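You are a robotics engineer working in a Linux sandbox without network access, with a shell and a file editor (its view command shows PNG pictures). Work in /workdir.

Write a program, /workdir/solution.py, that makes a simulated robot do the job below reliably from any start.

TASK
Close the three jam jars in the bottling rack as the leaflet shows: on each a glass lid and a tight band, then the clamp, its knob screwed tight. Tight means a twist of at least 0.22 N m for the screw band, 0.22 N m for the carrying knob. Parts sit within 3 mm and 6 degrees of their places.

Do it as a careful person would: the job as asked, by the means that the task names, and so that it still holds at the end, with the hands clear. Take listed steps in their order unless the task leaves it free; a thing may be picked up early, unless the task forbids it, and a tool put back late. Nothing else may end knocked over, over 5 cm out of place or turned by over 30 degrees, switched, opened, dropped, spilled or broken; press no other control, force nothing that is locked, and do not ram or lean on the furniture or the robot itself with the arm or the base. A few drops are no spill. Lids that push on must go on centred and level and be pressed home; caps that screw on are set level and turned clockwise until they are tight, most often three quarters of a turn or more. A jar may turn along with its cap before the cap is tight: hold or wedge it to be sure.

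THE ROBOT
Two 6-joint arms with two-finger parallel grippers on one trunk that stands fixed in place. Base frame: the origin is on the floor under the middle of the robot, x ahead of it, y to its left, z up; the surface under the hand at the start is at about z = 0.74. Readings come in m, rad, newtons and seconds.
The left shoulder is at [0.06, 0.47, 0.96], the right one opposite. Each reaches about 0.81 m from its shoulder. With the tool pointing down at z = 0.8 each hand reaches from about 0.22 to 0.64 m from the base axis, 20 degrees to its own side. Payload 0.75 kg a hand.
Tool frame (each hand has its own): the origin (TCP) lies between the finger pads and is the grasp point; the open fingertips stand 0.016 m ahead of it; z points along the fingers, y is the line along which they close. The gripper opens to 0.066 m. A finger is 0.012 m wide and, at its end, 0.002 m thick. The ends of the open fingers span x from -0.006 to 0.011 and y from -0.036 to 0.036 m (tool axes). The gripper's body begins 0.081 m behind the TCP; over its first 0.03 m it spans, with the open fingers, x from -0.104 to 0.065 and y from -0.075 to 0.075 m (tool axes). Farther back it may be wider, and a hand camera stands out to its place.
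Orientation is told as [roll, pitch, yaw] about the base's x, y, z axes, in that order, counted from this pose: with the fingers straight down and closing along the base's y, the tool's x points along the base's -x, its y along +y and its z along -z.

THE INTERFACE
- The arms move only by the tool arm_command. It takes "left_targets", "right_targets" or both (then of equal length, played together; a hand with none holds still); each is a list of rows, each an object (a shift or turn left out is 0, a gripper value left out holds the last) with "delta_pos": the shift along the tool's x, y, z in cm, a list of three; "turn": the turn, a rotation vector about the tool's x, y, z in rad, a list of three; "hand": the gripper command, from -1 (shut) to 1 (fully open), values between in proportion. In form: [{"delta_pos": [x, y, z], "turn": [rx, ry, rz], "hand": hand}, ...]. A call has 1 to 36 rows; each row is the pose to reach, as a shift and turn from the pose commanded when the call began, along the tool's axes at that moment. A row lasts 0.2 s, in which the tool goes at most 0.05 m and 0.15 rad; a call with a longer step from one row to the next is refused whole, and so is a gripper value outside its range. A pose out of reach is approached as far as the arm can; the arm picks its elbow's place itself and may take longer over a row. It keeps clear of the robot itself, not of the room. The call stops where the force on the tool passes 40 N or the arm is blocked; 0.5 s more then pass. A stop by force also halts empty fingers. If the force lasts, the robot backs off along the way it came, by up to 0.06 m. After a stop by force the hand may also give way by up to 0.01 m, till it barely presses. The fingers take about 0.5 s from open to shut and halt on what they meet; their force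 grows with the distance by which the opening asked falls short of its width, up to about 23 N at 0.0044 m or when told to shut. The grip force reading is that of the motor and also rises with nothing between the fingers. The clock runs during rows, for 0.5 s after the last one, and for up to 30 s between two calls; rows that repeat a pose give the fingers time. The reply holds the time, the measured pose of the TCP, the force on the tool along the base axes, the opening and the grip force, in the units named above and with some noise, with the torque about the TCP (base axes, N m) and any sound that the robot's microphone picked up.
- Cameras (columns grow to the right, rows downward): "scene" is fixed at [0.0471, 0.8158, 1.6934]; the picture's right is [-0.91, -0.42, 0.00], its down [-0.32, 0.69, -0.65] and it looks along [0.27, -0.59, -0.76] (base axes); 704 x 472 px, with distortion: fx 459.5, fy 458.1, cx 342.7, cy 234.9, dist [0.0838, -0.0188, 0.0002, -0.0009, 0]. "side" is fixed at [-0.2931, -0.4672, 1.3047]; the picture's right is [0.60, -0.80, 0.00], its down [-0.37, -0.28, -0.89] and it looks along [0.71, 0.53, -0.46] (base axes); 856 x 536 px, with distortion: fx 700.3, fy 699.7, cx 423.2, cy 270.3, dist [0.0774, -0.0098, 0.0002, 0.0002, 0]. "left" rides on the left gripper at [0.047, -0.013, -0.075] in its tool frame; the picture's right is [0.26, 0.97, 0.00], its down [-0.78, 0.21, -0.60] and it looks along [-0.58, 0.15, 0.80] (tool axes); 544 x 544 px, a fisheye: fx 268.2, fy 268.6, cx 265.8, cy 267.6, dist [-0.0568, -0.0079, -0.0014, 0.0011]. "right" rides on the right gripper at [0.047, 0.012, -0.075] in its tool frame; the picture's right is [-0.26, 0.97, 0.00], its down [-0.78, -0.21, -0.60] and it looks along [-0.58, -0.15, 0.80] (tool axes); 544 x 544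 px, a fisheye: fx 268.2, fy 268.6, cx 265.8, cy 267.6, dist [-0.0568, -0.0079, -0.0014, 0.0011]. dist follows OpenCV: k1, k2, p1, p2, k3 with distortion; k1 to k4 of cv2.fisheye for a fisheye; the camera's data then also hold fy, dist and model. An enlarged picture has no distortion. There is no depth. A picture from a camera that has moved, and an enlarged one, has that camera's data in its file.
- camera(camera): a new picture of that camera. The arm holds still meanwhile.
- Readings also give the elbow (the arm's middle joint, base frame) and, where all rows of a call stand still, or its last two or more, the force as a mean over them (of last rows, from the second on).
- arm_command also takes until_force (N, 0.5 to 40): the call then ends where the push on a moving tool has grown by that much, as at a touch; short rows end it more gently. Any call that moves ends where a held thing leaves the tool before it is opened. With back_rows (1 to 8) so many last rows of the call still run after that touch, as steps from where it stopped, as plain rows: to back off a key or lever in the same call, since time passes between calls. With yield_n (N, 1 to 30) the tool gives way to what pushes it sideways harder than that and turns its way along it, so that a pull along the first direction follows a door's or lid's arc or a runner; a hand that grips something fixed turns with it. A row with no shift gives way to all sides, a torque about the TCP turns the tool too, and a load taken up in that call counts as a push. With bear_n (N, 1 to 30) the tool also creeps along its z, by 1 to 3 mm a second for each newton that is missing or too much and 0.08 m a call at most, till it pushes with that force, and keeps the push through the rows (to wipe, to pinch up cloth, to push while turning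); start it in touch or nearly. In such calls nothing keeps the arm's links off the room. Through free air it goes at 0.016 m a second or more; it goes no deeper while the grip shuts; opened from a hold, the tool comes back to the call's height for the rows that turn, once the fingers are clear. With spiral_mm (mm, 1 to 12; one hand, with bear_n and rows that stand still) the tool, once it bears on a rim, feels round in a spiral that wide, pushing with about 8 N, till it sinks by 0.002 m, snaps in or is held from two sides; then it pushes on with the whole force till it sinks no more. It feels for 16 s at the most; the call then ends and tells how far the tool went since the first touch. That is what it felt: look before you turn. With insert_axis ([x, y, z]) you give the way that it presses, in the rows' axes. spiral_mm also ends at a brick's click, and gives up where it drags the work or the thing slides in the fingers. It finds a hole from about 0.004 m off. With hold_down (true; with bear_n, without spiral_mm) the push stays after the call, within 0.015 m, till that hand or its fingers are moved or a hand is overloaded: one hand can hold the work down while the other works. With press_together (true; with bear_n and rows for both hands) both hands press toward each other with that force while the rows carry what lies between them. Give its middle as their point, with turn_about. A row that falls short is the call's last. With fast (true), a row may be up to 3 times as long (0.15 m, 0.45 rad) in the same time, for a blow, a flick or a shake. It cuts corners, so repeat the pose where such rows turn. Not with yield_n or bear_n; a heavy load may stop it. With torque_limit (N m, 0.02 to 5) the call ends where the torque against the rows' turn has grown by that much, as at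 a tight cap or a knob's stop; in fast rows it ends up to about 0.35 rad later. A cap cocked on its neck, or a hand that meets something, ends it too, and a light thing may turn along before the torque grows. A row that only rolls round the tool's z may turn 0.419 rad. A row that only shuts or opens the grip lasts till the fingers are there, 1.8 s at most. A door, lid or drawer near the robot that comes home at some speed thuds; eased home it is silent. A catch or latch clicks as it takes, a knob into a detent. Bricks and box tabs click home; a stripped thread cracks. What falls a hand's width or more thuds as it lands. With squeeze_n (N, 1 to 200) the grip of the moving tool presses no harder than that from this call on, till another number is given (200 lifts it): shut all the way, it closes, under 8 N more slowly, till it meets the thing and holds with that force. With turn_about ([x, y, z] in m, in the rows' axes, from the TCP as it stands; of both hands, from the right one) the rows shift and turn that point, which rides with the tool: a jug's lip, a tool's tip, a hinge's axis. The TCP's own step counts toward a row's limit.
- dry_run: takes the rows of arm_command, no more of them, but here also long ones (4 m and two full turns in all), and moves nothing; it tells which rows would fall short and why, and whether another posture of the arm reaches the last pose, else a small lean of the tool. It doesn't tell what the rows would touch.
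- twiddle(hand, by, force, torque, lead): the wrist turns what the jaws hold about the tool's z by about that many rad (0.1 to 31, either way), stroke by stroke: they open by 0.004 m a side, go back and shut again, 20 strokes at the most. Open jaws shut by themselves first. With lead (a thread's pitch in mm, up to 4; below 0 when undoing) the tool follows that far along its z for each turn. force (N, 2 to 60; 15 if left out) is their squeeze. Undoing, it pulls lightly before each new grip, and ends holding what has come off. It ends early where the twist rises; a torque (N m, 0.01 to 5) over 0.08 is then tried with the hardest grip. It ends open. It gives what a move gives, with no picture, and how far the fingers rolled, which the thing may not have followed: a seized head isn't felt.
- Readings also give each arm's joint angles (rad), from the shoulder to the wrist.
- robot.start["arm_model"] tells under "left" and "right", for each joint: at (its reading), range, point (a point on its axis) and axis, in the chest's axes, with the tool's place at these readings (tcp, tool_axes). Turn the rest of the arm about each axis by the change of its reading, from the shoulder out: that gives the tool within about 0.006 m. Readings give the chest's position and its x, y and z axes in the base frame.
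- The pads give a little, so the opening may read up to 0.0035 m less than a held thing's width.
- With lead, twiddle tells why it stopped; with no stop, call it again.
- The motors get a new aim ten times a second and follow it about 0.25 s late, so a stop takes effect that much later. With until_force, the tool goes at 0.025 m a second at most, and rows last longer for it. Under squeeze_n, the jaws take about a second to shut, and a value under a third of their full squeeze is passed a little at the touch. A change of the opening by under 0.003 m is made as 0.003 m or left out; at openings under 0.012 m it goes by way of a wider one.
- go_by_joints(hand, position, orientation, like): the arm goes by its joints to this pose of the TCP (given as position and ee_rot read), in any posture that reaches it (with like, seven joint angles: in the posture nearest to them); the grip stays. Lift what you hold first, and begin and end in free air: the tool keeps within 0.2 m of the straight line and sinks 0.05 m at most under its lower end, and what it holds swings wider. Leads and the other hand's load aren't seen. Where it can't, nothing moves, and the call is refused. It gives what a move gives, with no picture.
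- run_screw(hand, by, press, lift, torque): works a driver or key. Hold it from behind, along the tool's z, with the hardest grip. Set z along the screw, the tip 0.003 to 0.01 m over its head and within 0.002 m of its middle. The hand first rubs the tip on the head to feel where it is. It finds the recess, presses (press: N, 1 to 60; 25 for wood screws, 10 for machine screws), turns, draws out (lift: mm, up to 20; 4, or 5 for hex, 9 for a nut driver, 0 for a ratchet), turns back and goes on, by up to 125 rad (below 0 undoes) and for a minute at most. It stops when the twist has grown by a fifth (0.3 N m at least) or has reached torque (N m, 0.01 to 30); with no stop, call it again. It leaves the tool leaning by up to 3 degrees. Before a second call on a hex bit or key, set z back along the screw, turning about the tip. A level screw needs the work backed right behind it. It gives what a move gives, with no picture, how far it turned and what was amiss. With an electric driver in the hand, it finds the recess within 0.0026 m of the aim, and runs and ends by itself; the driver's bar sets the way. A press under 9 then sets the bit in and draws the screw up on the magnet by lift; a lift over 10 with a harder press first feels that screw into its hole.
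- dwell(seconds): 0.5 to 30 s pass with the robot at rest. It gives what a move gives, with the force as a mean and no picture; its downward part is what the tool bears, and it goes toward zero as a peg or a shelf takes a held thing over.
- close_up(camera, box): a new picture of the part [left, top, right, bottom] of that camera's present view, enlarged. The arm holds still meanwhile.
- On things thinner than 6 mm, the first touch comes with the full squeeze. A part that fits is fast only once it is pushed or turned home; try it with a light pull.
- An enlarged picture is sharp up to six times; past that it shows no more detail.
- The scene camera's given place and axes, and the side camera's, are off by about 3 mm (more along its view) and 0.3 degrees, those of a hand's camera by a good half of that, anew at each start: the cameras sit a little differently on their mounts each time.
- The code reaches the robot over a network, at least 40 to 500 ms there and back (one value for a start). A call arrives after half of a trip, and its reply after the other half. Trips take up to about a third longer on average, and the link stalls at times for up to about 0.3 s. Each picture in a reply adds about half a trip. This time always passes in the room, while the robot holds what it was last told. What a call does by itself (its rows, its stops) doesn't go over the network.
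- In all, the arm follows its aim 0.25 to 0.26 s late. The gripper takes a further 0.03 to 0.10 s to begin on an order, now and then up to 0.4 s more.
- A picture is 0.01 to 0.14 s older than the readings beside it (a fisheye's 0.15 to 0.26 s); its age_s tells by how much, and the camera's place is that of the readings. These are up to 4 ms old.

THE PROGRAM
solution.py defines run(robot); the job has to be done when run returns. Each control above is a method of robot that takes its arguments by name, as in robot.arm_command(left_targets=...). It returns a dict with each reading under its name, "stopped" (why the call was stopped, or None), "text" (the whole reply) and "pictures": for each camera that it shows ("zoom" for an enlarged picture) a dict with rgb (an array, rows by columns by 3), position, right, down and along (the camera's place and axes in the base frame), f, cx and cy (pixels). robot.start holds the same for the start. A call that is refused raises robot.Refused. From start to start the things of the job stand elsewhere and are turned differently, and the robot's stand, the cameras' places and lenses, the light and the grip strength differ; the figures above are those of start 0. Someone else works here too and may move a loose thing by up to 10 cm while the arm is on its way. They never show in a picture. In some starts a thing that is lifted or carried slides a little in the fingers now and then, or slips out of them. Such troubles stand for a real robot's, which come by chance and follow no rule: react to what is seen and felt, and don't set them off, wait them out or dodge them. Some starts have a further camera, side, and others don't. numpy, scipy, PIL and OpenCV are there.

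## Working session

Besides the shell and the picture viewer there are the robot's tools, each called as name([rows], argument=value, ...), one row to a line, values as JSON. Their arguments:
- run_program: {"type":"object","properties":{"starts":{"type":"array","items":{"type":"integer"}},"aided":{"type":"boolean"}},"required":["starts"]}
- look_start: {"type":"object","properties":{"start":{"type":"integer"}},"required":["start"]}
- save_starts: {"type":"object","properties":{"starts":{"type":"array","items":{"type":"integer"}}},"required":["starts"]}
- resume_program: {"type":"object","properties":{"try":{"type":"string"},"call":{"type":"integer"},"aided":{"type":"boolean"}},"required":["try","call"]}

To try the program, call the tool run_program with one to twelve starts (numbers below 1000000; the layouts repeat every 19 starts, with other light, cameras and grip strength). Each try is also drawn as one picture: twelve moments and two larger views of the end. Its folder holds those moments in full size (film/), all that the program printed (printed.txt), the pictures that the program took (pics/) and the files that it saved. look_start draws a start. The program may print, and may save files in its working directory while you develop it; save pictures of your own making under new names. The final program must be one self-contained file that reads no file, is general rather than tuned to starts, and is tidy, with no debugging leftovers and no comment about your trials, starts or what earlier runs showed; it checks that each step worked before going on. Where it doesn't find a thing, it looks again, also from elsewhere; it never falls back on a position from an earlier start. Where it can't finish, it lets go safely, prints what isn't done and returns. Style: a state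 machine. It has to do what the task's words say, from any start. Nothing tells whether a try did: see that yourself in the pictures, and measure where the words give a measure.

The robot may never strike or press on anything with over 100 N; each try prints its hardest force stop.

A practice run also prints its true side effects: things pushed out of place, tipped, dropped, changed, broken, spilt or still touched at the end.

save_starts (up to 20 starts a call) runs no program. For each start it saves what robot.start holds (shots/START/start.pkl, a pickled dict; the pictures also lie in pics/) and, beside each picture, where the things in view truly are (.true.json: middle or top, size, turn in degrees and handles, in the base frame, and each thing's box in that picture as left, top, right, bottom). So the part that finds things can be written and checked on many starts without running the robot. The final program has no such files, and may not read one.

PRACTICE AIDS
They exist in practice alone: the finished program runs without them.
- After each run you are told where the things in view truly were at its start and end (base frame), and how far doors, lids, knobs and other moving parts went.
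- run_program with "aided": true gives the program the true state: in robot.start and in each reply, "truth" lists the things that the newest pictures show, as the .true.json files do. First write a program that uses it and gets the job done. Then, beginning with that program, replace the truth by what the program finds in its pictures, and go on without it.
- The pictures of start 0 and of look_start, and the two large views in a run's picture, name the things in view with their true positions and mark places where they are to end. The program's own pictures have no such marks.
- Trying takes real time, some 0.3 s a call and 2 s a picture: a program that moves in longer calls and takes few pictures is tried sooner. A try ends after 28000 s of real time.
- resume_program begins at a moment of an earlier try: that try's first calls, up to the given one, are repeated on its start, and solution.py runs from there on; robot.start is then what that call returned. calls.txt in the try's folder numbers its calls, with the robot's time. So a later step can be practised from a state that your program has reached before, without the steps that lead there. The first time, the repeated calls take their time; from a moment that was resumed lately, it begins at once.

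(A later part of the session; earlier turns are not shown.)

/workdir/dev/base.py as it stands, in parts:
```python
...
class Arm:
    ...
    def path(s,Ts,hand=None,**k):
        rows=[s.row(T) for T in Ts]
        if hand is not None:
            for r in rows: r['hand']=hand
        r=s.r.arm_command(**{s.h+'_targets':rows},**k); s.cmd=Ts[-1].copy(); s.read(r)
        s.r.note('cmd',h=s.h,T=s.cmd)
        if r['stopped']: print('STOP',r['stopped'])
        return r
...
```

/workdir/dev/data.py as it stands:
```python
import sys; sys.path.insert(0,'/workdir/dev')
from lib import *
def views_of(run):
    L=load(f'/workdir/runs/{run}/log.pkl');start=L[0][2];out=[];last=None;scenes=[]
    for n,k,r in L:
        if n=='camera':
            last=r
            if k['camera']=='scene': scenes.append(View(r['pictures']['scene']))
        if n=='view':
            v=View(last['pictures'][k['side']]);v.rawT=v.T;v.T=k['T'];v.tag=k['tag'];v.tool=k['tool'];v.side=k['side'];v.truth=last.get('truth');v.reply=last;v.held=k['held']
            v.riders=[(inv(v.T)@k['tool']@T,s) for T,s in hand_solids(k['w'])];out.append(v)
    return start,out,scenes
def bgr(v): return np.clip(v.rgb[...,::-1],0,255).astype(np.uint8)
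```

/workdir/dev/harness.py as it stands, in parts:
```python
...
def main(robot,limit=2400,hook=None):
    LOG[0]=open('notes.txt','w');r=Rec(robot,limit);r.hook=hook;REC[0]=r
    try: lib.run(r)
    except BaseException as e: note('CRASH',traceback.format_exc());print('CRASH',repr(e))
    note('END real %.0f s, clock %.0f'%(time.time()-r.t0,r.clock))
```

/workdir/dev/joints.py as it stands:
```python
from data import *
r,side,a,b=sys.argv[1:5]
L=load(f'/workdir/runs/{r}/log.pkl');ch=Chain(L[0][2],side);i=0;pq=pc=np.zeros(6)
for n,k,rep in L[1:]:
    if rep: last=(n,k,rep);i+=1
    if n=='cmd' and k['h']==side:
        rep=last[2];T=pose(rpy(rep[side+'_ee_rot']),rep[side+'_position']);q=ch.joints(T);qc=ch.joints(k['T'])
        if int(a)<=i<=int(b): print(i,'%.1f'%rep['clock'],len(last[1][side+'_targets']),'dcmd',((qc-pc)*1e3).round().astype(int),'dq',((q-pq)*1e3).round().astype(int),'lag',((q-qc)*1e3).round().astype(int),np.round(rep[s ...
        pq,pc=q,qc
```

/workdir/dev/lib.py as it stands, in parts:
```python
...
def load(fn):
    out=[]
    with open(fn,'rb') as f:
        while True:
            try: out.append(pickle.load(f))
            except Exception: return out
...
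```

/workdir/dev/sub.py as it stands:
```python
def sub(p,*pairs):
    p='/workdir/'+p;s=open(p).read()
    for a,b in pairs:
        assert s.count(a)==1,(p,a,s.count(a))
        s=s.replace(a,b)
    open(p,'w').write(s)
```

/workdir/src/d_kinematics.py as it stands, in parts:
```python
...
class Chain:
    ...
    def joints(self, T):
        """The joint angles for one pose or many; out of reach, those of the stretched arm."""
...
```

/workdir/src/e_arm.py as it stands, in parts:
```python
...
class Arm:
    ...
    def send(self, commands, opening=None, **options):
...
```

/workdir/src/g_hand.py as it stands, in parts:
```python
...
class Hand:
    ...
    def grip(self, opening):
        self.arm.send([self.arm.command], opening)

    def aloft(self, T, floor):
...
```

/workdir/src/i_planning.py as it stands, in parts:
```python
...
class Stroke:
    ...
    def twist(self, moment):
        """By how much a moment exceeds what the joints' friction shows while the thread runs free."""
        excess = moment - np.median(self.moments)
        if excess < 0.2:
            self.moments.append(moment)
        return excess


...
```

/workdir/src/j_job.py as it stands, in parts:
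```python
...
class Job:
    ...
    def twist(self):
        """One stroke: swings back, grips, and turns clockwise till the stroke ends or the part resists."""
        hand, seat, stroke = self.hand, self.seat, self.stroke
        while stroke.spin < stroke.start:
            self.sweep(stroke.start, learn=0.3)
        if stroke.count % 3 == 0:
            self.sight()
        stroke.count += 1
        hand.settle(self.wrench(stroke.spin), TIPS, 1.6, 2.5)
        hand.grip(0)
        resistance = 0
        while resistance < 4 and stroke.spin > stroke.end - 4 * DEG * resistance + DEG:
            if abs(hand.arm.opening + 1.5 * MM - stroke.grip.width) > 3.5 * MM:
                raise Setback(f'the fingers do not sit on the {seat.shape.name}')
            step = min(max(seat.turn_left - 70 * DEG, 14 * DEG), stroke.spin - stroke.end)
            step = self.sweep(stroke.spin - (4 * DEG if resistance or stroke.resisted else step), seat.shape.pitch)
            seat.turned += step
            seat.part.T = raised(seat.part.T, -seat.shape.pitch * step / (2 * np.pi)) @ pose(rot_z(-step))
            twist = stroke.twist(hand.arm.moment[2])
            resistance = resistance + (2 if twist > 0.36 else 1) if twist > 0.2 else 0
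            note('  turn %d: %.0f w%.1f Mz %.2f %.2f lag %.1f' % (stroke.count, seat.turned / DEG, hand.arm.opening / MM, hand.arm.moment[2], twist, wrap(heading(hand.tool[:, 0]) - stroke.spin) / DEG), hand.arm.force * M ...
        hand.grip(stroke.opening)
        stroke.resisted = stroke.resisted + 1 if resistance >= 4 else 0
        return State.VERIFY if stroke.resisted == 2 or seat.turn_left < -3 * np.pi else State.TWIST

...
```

run_program(starts=[300,301,302,303], aided=true)

```text
start 300: the program ran to its end; ended at 364 s after 163 calls; force stops 0; side effects: none; picture: runs/013_start300/film.png
truly, at the start (base frame, m): plum jam jar middle [0.35, 0.244, 0.782], turned 86.0 degrees; glass lid middle [0.599, 0.242, 0.759], turned 139.0 degrees; plum jam jar middle [0.524, 0.168, 0.789], turned 7.0 degrees; glass lid middle [0.352, 0.177, 0.747], turned 127.0 degrees; plum jam jar middle [0.753, 0.316, 0.765], turned 66.0 degrees; glass lid middle [0.657, 0.094, 0.759], turned -73.0 degrees; three-armed clamp middle [0.648, -0.183, 0.76], turned 92.0 degrees; screw band middle [0.341, -0.144, 0.75], turned -123.0 degrees; screw band middle [0.37, -0.321, 0.756], turned -161.0 degrees; screw band middle [0.509, -0.239, 0.762], turned -89.0 degrees; carrying knob middle [0.39, -0.241, 0.769], turned 138.0 degrees; bottling rack middle [0.495, 0.0, 0.814], turned -90.0 degrees; preserving board middle [0.535, 0.0, 0.746], turned -90.0 degrees
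truly, at the end (base frame, m): plum jam jar middle [0.354, 0.255, 0.777], turned 81.0 degrees; glass lid middle [0.599, 0.242, 0.759], turned 139.0 degrees; plum jam jar middle [0.464, 0.053, 0.799], turned -33.0 degrees; glass lid middle [0.464, 0.054, 0.837], turned 71.0 degrees; plum jam jar middle [0.753, 0.316, 0.765], turned 66.0 degrees; glass lid middle [0.657, 0.094, 0.759], turned -73.0 degrees; three-armed clamp middle [0.648, -0.183, 0.76], turned 92.0 degrees; screw band middle [0.341, -0.144, 0.75], turned -123.0 degrees; screw band middle [0.37, -0.321, 0.756], turned -161.0 degrees; screw band middle [0.464, 0.053, 0.836], turned -164.0 degrees; carrying knob middle [0.39, -0.241, 0.769], turned 138.0 degrees
the jars are closed and clamped

start 301: the program ran to its end; ended at 320 s after 182 calls; force stops 0; side effects: none; picture: runs/013_start301/film.png
truly, at the start (base frame, m): plum jam jar middle [0.342, 0.281, 0.777], turned 76.0 degrees; glass lid middle [0.352, 0.115, 0.747], turned 68.0 degrees; plum jam jar middle [0.626, 0.188, 0.789], turned -103.0 degrees; glass lid middle [0.416, 0.318, 0.755], turned 178.0 degrees; plum jam jar middle [0.444, 0.226, 0.789], turned 87.0 degrees; glass lid middle [0.61, 0.321, 0.754], turned -8.0 degrees; three-armed clamp middle [0.636, -0.265, 0.76], turned -81.0 degrees; screw band middle [0.473, -0.145, 0.762], turned -164.0 degrees; screw band middle [0.35, -0.251, 0.75], turned -131.0 degrees; screw band middle [0.451, -0.259, 0.762], turned -58.0 degrees; carrying knob middle [0.355, -0.182, 0.757], turned 88.0 degrees; bottling rack middle [0.495, 0.0, 0.814], turned -90.0 degrees; preserving board middle [0.535, 0.0, 0.746], turned -90.0 degrees
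truly, at the end (base frame, m): plum jam jar middle [0.464, -0.054, 0.799], turned 147.0 degrees; glass lid middle [0.465, -0.054, 0.837], turned 56.0 degrees; plum jam jar middle [0.626, 0.188, 0.789], turned -103.0 degrees; glass lid middle [0.416, 0.318, 0.755], turned 178.0 degrees; plum jam jar middle [0.444, 0.226, 0.789], turned 87.0 degrees; glass lid middle [0.61, 0.321, 0.753], turned -8.0 degrees; three-armed clamp middle [0.636, -0.265, 0.76], turned -81.0 degrees; screw band middle [0.464, -0.054, 0.836], turned -45.0 degrees; screw band middle [0.35, -0.251, 0.75], turned -131.0 degrees; screw band middle [0.451, -0.259, 0.762], turned -58.0 degrees; carrying knob middle [0.355, -0.182, 0.757], turned 88.0 degrees
truly, parts that move: linen top drawer slides from 0 (shut) to 230 (open) mm: 0 at the start, 0 to 0 on the way, 0 at the end
the jars are closed and clamped

start 302: the program ran to its end; ended at 370 s after 197 calls; force stops 0; side effects: none; picture: runs/013_start302/film.png
truly, at the start (base frame, m): plum jam jar middle [0.356, 0.357, 0.777], turned -144.0 degrees; glass lid middle [0.452, 0.427, 0.75], turned 107.0 degrees; plum jam jar middle [0.681, 0.226, 0.789], turned 90.0 degrees; glass lid middle [0.441, 0.302, 0.759], turned -88.0 degrees; plum jam jar middle [0.622, 0.355, 0.789], turned -33.0 degrees; glass lid middle [0.53, 0.268, 0.759], turned -45.0 degrees; three-armed clamp middle [0.618, -0.1, 0.76], turned -90.0 degrees; screw band middle [0.358, -0.194, 0.75], turned -71.0 degrees; screw band middle [0.491, -0.197, 0.762], turned 82.0 degrees; screw band middle [0.355, -0.101, 0.75], turned 7.0 degrees; carrying knob middle [0.471, -0.119, 0.769], turned -40.0 degrees; bottling rack middle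 [0.495, 0.1, 0.814], turned -90.0 degrees; preserving board middle [0.535, 0.1, 0.746], turned -90.0 degrees
truly, at the end (base frame, m): plum jam jar middle [0.465, 0.154, 0.799], turned -94.0 degrees; glass lid middle [0.465, 0.155, 0.837], turned 41.0 degrees; plum jam jar middle [0.681, 0.226, 0.789], turned 90.0 degrees; glass lid middle [0.441, 0.302, 0.759], turned -88.0 degrees; plum jam jar middle [0.622, 0.355, 0.789], turned -33.0 degrees; glass lid middle [0.53, 0.268, 0.759], turned -45.0 degrees; three-armed clamp middle [0.618, -0.1, 0.76], turned -90.0 degrees; screw band middle [0.358, -0.194, 0.75], turned -71.0 degrees; screw band middle [0.465, 0.154, 0.836], turned 140.0 degrees; screw band middle [0.355, -0.101, 0.75], turned 7.0 degrees; carrying knob middle [0.471, -0.119, 0.769], turned -40.0 degrees
truly, parts that move: linen top drawer slides from 0 (shut) to 230 (open) mm: 0 at the start, 0 to 0 on the way, 0 at the end; linen second drawer slides from 0 (shut) to 230 (open) mm: 0 at the start, 0 to 0 on the way, 0 at the end
the jars are closed and clamped

start 303: the program ran to its end; ended at 317 s after 170 calls; force stops 0; side effects: none; picture: runs/013_start303/film.png
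truly, at the start (base frame, m): plum jam jar middle [0.355, 0.236, 0.777], turned -87.0 degrees; glass lid middle [0.693, 0.249, 0.755], turned -144.0 degrees; plum jam jar middle [0.661, 0.149, 0.789], turned -105.0 degrees; glass lid middle [0.36, 0.095, 0.747], turned -20.0 degrees; plum jam jar middle [0.445, 0.244, 0.789], turned -81.0 degrees; glass lid middle [0.54, 0.163, 0.759], turned -6.0 degrees; three-armed clamp middle [0.618, -0.25, 0.76], turned -90.0 degrees; screw band middle [0.43, -0.21, 0.762], turned -90.0 degrees; screw band middle [0.5, -0.24, 0.762], turned -178.0 degrees; screw band middle [0.397, -0.366, 0.757], turned 98.0 degrees; carrying knob middle [0.508, -0.306, 0.769], turned -19.0 degrees; bottling rack middle [0.495, -0.05, 0.814], turned -90.0 degrees; preserving board middle [0.535, -0.05, 0.746], turned -90.0 degrees
truly, at the end (base frame, m): plum jam jar middle [0.464, -0.104, 0.799], turned -153.0 degrees; glass lid middle [0.694, 0.249, 0.754], turned -144.0 degrees; plum jam jar middle [0.661, 0.149, 0.789], turned -105.0 degrees; glass lid middle [0.464, -0.104, 0.837], turned -40.0 degrees; plum jam jar middle [0.445, 0.244, 0.789], turned -81.0 degrees; glass lid middle [0.54, 0.163, 0.759], turned -6.0 degrees; three-armed clamp middle [0.618, -0.25, 0.76], turned -90.0 degrees; screw band middle [0.43, -0.21, 0.762], turned -90.0 degrees; screw band middle [0.464, -0.104, 0.836], turned -20.0 degrees; screw band middle [0.397, -0.366, 0.757], turned 98.0 degrees; carrying knob middle [0.508, -0.306, 0.769], turned -19.0 degrees
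truly, parts that move: linen top drawer slides from 0 (shut) to 230 (open) mm: 0 at the start, 0 to 0 on the way, 0 at the end
the jars are closed and clamped
```

```bash
cd /workdir; for s in 300 302; do grep -v "cand\|look #\|measure\|settle" runs/013_start$s/notes.txt | cut -c1-150 | sed -n '8,200p' | grep -v "^[A-Z]* t="; done; grep "cand jar" runs/013_start300/notes.txt | head -4
```

```text
 route jar(525 166 789) t0 <err(1.1 -0.3 -0.1) t0 y1.8> 0.03 left h63 lean6 (464 52 762)
  down (-0.3 0.4 -0.2) (5.8 -3.9 6.0)
  shut 42.60 (-0.2 0.6 -0.8) jar(525 167 788) t0 <err(1.1 0.3 -1.0) t0 y0.1>
  place cost 0.01 (464 52 762)
  hover (0.4 -0.7 27)
  down (-0.2 0.0 -0.2) (3.6 -4.6 6.7)
  down (0.0 -0.5 0.5) (3.6 -4.6 6.7)
  seated (-0.5 -0.1 0.4) 1.18 0.15
 route lid(353 176 746) t0 <err(1.0 0.3 -0.6) t0> 0.05 left h7 lean6 (464 52 830)
  down (-1.4 -0.3 1.9) (-3.1 1.5 7.9)
  shut 40.70 (-0.1 0.5 -1.0) lid(352 176 746) t0 <err(-0.1 0.9 -0.6) t0>
  place cost 0.01 (464 52 830)
  hover (-0.4 -0.0 12.3)
  down (1.3 -0.1 1.4) (10.2 -10.8 12.8)
  down (1.3 -0.4 1.7) (-2.2 3.8 9.3)
  seated (0.7 -0.3 -0.3) 0.24 -0.00
 route band(508 -241 761) t0 <err(-0.2 -0.8 -0.8) t0> 0.69 right h7 lean30 (464 52 832)
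  down (0.6 -0.5 -0.7) (1.7 3.2 4.9)
  shut 50.80 (0.7 -0.9 -1.2) band(508 -240 762) t0 <err(-0.9 1.3 -0.0) t0>
  place cost 0.33 (464 52 832)
  hover (-0.3 0.9 17.3)
  down (1.7 -0.0 0.3) (8.6 7.0 8.2)
  down (0.8 0.4 0.4) (8.6 7.0 8.2)
  seated (0.6 0.6 0.1) 0.06 -0.00
 stroke left 12.00 39.00 -69.00
  turn 1: 108 w50.8 Mz 0.15 0.03 lag 0.2 (-22 19.2 0.1) (0.1 -0.1 -0.2) band(464 53 841) t0 <err(-0.2 0.3 -0.7) t1>
  turn 2: 216 w50.6 Mz 0.17 0.04 lag 0.1 (-22 16.7 -0.2) (0.5 -0.5 -0.9) band(464 53 840) t0 <err(-0.2 0.3 -0.7) t1>
  turn 3: 324 w49.9 Mz 0.14 -0.01 lag 0.1 (-15.6 11.7 -0.9) (-0.3 -1.2 -1.3) band(464 53 839) t0 <err(-0.2 0.3 0.3) t1>
  turn 4: 432 w50.4 Mz 0.13 -0.02 lag 0.2 (-21 18.0 0.8) (-0.6 -0.6 -0.5) band(464 53 838) t0 <err(0.4 0.3 0.0) t1>
  turn 5: 481 w50.6 Mz 0.02 -0.12 lag 0.2 (-17.8 16.3 -0.1) (1.0 -0.1 0.2) band(464 53 838) t0 <err(-0.6 0.3 -0.4) t1>
  turn 5: 495 w50.6 Mz 0.06 -0.08 lag 0.2 (-17.5 15.4 0.6) (0.8 0.5 0.1) band(464 53 837) t0 <err(-0.6 0.3 0.4) t1>
  turn 5: 509 w50.6 Mz 0.09 -0.04 lag 0.3 (-19.4 17.0 -0.2) (0.8 0.1 -0.0) band(464 53 837) t0 <err(-0.6 0.3 0.3) t1>
  turn 5: 523 w50.6 Mz 0.10 -0.02 lag 0.0 (-15.0 12.8 0.2) (1.1 -0.3 0.1) band(464 53 837) t0 <err(-0.6 1.3 0.2) t1>
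  turn 5: 537 w50.6 Mz 0.14 0.02 lag 0.4 (-22 18.6 0.1) (0.9 -0.4 -0.1) band(464 53 837) t0 <err(-0.6 1.3 0.0) t1>
  turn 5: 540 w50.6 Mz 0.17 0.05 lag 0.1 (-22 18.4 -0.4) (0.7 -0.6 -0.4) band(464 53 837) t0 <err(-0.6 1.3 -0.0) t1>
  turn 6: 554 w50.8 Mz 0.47 0.34 lag 1.5 (17.0 -22 -2.2) (0.5 0.1 -0.1) band(464 53 837) t0 <err(-0.6 0.3 -0.1) t1>
  turn 6: 558 w50.8 Mz 0.68 0.55 lag 2.5 (18.1 -21 -3.2) (0.2 0.2 0.1) band(464 53 837) t0 <err(-0.6 0.3 -0.2) t1>
  turn 6: 562 w50.6 Mz 0.42 0.29 lag 1.7 (19.5 -22 -4.1) (0.9 -0.5 0.1) band(464 53 837) t0 <err(0.4 0.3 -0.2) t0>
  turn 7: 566 w49.9 Mz 0.71 0.58 lag 2.7 (18.9 -24 -2.9) (1.3 0.3 1.0) band(464 53 836) t0 <err(0.1 0.2 -0.5) t0>
  turn 7: 570 w49.9 Mz 0.95 0.82 lag 3.6 (17.7 -23 -2.4) (0.6 0.3 1.1) band(464 53 836) t0 <err(0.1 0.2 -0.6) t0>
  height -0.22
END real 419 s, clock 364
 route jar(349 353 777) t0 <err(-2.2 -0.5 0.2) t0 y-0.1> 0.01 left h63 lean0 (460 150 762)
  down (0.8 0.6 -0.2) (2.5 -1.4 6.6)
  shut 42.00 (0.5 0.4 -1.0) jar(350 353 776) t0 <err(-1.1 -0.7 -0.7) t0 y0.3>
  place cost 0.00 (460 150 762)
  hover (0.2 -0.3 25)
  down (0.3 -0.1 0.5) (10.7 -7.7 13.2)
  down (-1.4 0.3 -0.1) (10.7 -7.7 13.2)
  seated (-0.2 -0.9 0.5) 0.82 -0.10
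 route lid(447 422 750) t12 <err(-0.9 -1.1 -0.1) t11> 0.16 left h7 lean-6 (459 150 830)
  down (-0.7 0.1 0.2) (6.9 0.2 8.6)
  shut 40.80 (-1.7 -2.1 0.6) lid(447 423 749) t10 <err(3.2 -0.5 -1.3) t11>
  place cost 0.02 (459 150 830)
  hover (-2.0 -0.1 9.5)
  hover (-0.2 0.2 11.4)
  down (-0.2 0.3 0.6) (3.3 -4.2 8.5)
  down (-0.5 0.5 0.2) (3.3 -4.2 8.5)
  seated (-0.5 0.9 -0.4) 2.46 0.00
 route band(486 -202 762) t0 <err(-0.6 -1.4 0.4) t0> 1.77 right h7 lean-18 (300 -3.8 740)
  down (-0.5 0.6 -3.0) (-2.8 -1.6 4.9)
  shut 50.90 (-0.7 0.7 -0.7) band(487 -201 761) t0 <err(0.3 -0.7 -1.2) t0>
  place cost 0.08 (300 -3.8 740)
  down (1.6 1.2 1.5) (-4.5 -7.1 4.5)
  down (1.2 1.9 1.3) (-11.1 -15.0 7.4)
 route band(301 -2.1 751) t0 <err(-0.4 -1.5 1.3) t0> 0.00 left h7 lean0 (459 150 832)
  down (0.9 1.6 -0.8) (-9.0 17.6 4.1)
  shut 50.60 (0.6 -1.5 -0.6) band(301 -2.3 750) t0 <err(-1.6 -0.6 -0.5) t0>
  place cost 0.00 (459 150 832)
  hover (-0.4 -0.3 17.1)
  down (-0.3 0.5 0.7) (3.7 -2.2 7.7)
  down (-0.3 0.3 0.3) (3.7 -2.2 7.7)
  seated (0.1 0.1 0.5) 0.76 -0.00
 stroke left 12.00 33.00 -75.00
  turn 1: 108 w50.9 Mz 0.09 -0.03 lag 0.3 (-18.8 12.2 -0.1) (0.6 0.5 0.3) band(459 149 842) t0 <err(-0.5 -1.0 0.7) t0>
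  turn 2: 216 w50.4 Mz 0.11 0.01 lag 0.3 (-14.8 9.4 0.6) (0.4 -0.0 0.5) band(459 149 841) t0 <err(-0.5 -1.0 0.7) t0>
  turn 3: 324 w49.9 Mz 0.06 -0.05 lag 0.2 (-13.8 9.2 -0.2) (0.3 -0.1 0.2) band(459 149 840) t0 <err(-0.5 -1.0 0.7) t1>
  turn 4: 432 w50.4 Mz 0.05 -0.05 lag 0.2 (-18.8 12.7 0.5) (-0.0 0.3 -0.2) band(460 149 839) t0 <err(0.4 -0.9 0.5) t0>
  turn 5: 481 w50.9 Mz 0.02 -0.07 lag 0.1 (-11.2 7.0 -0.5) (-0.7 0.5 -0.1) band(460 149 838) t0 <err(0.4 -0.9 0.1) t1>
  turn 5: 495 w50.9 Mz 0.06 -0.01 lag 0.2 (-15.9 9.9 0.4) (-0.4 0.2 -0.2) band(460 149 838) t0 <err(0.4 -0.9 0.9) t1>
  turn 5: 509 w50.9 Mz 0.08 0.02 lag 0.2 (-17.2 11.5 -0.6) (-0.2 -0.5 -0.1) band(460 149 838) t0 <err(-0.6 -0.9 0.8) t0>
  turn 5: 523 w50.9 Mz 0.11 0.04 lag 0.2 (-18.5 9.8 0.1) (-0.1 -0.7 -0.1) band(460 149 838) t0 <err(-0.6 -0.9 0.7) t1>
  turn 5: 537 w50.9 Mz 0.10 0.02 lag 0.2 (-15.4 10.0 0.7) (-0.1 -0.6 -0.1) band(460 149 838) t0 <err(-0.6 -0.9 0.5) t0>
  turn 5: 540 w50.9 Mz 0.11 0.03 lag 0.1 (-18.4 10.7 -1.1) (-0.2 -0.4 -0.3) band(460 149 837) t0 <err(-0.6 -0.9 0.5) t0>
  turn 6: 554 w50.9 Mz 0.28 0.19 lag 1.3 (14.8 -14.6 -3.8) (0.0 -0.1 -0.1) band(460 149 837) t0 <err(0.4 -0.9 0.4) t0>
  turn 6: 568 w50.2 Mz 0.29 0.19 lag 1.0 (15.5 -14.5 -4.8) (0.0 -0.4 0.5) band(460 149 837) t0 <err(0.4 -0.9 1.2) t0>
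  turn 6: 582 w50.4 Mz 0.96 0.86 lag 3.7 (-19.0 13.0 -0.4) (-0.3 1.0 0.4) band(460 149 837) t0 <err(-0.6 -1.9 0.1) t0>
  turn 6: 586 w50.6 Mz 0.65 0.55 lag 2.7 (-21 16.2 3.3) (-1.4 2.3 0.3) band(460 149 837) t0 <err(-0.6 -0.9 0.1) t0>
  turn 7: 590 w50.4 Mz 0.20 0.10 lag 0.7 (14.9 -13.7 -3.5) (0.3 -0.1 1.5) band(460 150 837) t0 <err(-0.4 -0.5 0.9) t0>
  turn 7: 594 w50.2 Mz 0.34 0.24 lag 1.2 (12.4 -12.3 -1.2) (1.4 -0.3 1.4) band(460 150 837) t0 <err(-0.4 -0.5 0.8) t0>
  turn 7: 598 w49.9 Mz 0.62 0.52 lag 2.4 (10.5 -11.5 -5.1) (0.2 -0.3 1.9) band(460 150 837) t0 <err(-0.4 -1.5 -0.2) t0>
  turn 7: 602 w50.2 Mz 0.80 0.70 lag 3.3 (-2.7 0.1 9.8) (-0.3 -0.1 1.6) band(460 150 837) t0 <err(-0.4 -0.5 0.8) t0>
 ## 192 arm_command left hand out of reach, approached as far as the arm can: row 1 (row 1: the arm can't take that pose from this posture; short by 0
   resync #193
  height 0.49
END real 444 s, clock 370
  cand jar (530 172 786) 0.66 0.35 jar(525 166 789) t0 <err(0.8 -1.9 -0.1) t0 y1.8>
```

```bash
cd /workdir; cat > dev/text.py <<'E'
from data import *
L=load(f'/workdir/runs/{sys.argv[1]}/log.pkl');i=0
for n,k,rep in L[1:]:
    if rep:
        i+=1
        if str(i) in sys.argv[2:]: print(i,n,str(k)[:300],'\n',rep if isinstance(rep,str) else rep['text'])
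E
python3 dev/text.py 013_start302 192; python3 dev/joints.py 013_start302 left 186 195 2>&1 | tail -12
```

```text
192 arm_command {'left_targets': [{'delta_pos': [0.0, 0.0, 0.0], 'turn': [0.0, 0.0, 0.0], 'hand': 0.8181818181818183}]} 
 clock: 363.1
left_position: [0.4633, 0.1523, 0.8492]
left_ee_rot: [-0.009, -0.225, -0.288]
left_contact_force: [4.1, -2.5, 1.8]
left_mean force: [2.84, -2.95, 1.22]
left_moment: [0.32, 0.23, 0.0]
left_gripper_width: 0.0602
left_grasp_force: 0.1
left_joint angles: [0.698, 0.548, 0.0, 1.513, -0.105, 0.874, 0.468]
left_elbow: [0.2189, 0.3369, 1.1852]
left hand out of reach, approached as far as the arm can: row 1 (row 1: the arm can't take that pose from this posture; short by 0.0 m and 0.052 rad)
right_position: [0.2787, -0.5171, 0.997]
right_ee_rot: [0.002, 0.014, -0.211]
right_contact_force: [-0.7, -0.6, -0.7]
right_mean force: [0.53, -0.24, 0.08]
right_moment: [0.05, 0.0, -0.08]
right_gripper_width: 0.0648
right_grasp_force: 0.0
right_joint angles: [-0.213, -0.417, 0.0, 2.196, 0.002, 1.379, -0.002]
right_elbow: [-0.0059, -0.4559, 1.2581]
left joints allow a turn about the tool's z of: [3.491, -2.443]
chest position: [-0.0, 0.0, 0.96]
chest axes: [[1.0, 0.0, 0.0], [0.0, 1.0, 0.0], [0.0, 0.0, 1.0]]
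187 356.7 1 dcmd [0 0 0 0 0 0] dq [ 0  3 -6  1  8 -2] lag [1 8 9 1 3 2] [-11.  10.   1.]
188 357.7 2 dcmd [ 12 -47  28 -24 -24  95] dq [  8 -11  20 -18 -27  74] lag [ -4  44   1   7   0 -19] [ 15. -14.  -4.]
189 358.8 2 dcmd [  6   9   8 -16 -12  83] dq [  8  -1   1 -20  -9  80] lag [ -2  35  -6   4   4 -22] [ 12. -12.  -1.]
190 360.1 2 dcmd [  6 -17   7 -18 -11  85] dq [  6  -9  14 -24 -16  68] lag [ -1  43   2  -3  -2 -40] [ 10. -12.  -5.]
191 361.1 2 dcmd [  6  40   2 -19  -9  86] dq [  5   1  -1 -18   2  69] lag [ -2   3  -1  -2  10 -56] [-3.  0. 10.]
192 363.1 1 dcmd [0 0 0 0 0 0] dq [ 0 -1  1 -2 -1  0] lag [ -1   3   0  -4   9 -56] [ 4. -2.  2.]
Traceback (most recent call last):
  File "/workdir/dev/joints.py", line 8, in <module>
    if int(a)<=i<=int(b): print(i,'%.1f'%rep['clock'],len(last[1][side+'_targets']),'dcmd',((qc-pc)*1e3).round().astype(int),'dq',((q-pq)*1e3).round().astype(int),'lag',((q-qc)*1e3).round().astype(int),np.round(rep[side+'_contact_force']))
                                                          ~~~~~~~^^^^^^^^^^^^^^^^^
KeyError: 'left_targets'
```

```bash
cd /workdir; sed -i "s/len(last\[1\]\[side+'_targets'\])/len(last[1].get(side+'_targets',[]))/" dev/joints.py; PYTHONPATH=dev python3 - <<'E'
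from sub import sub
sub('src/g_hand.py',('''        self.arm.send([self.arm.command], opening)
''','''        """Shuts or opens the fingers; when they let go under strain, the motors take a new aim of their own."""
        strain = np.abs(self.arm.q - self.chain.joints(self.arm.command))[3:].max()
        self.arm.send([self.arm.command], opening)
        self.arm.in_doubt |= opening > 0 and strain > 0.02
'''))
sub('src/j_job.py',('''        resistance = 0
        while resistance < 4 and stroke.spin > stroke.end - 4 * DEG * resistance + DEG:
''','''        resistance, wary = 0, stroke.resisted > 0
        while resistance < 3 and stroke.spin > stroke.end + DEG:
'''),("(4 * DEG if resistance or stroke.resisted else step)","(5 * DEG if wary else step)"),
("            resistance = resistance + (2 if twist > 0.36 else 1) if twist > 0.2 else 0\n","            resistance = resistance + int(twist > 0.22) + int(twist > 0.34) if twist > 0.08 else 0\n            wary |= twist > 0.15\n"),
("if resistance >= 4 else 0","if resistance >= 3 else 0"))
sub('src/i_planning.py',("if excess < 0.2:","if excess < 0.15:"))
E
cat > solution.py <<'E'
import sys,os; sys.path.insert(0,'/workdir/dev')
import harness
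def hook(job,state):
    job.MOST_SETBACKS=9
def run(robot): harness.main(robot,3300,hook)
E
```

```text
(no output)
```

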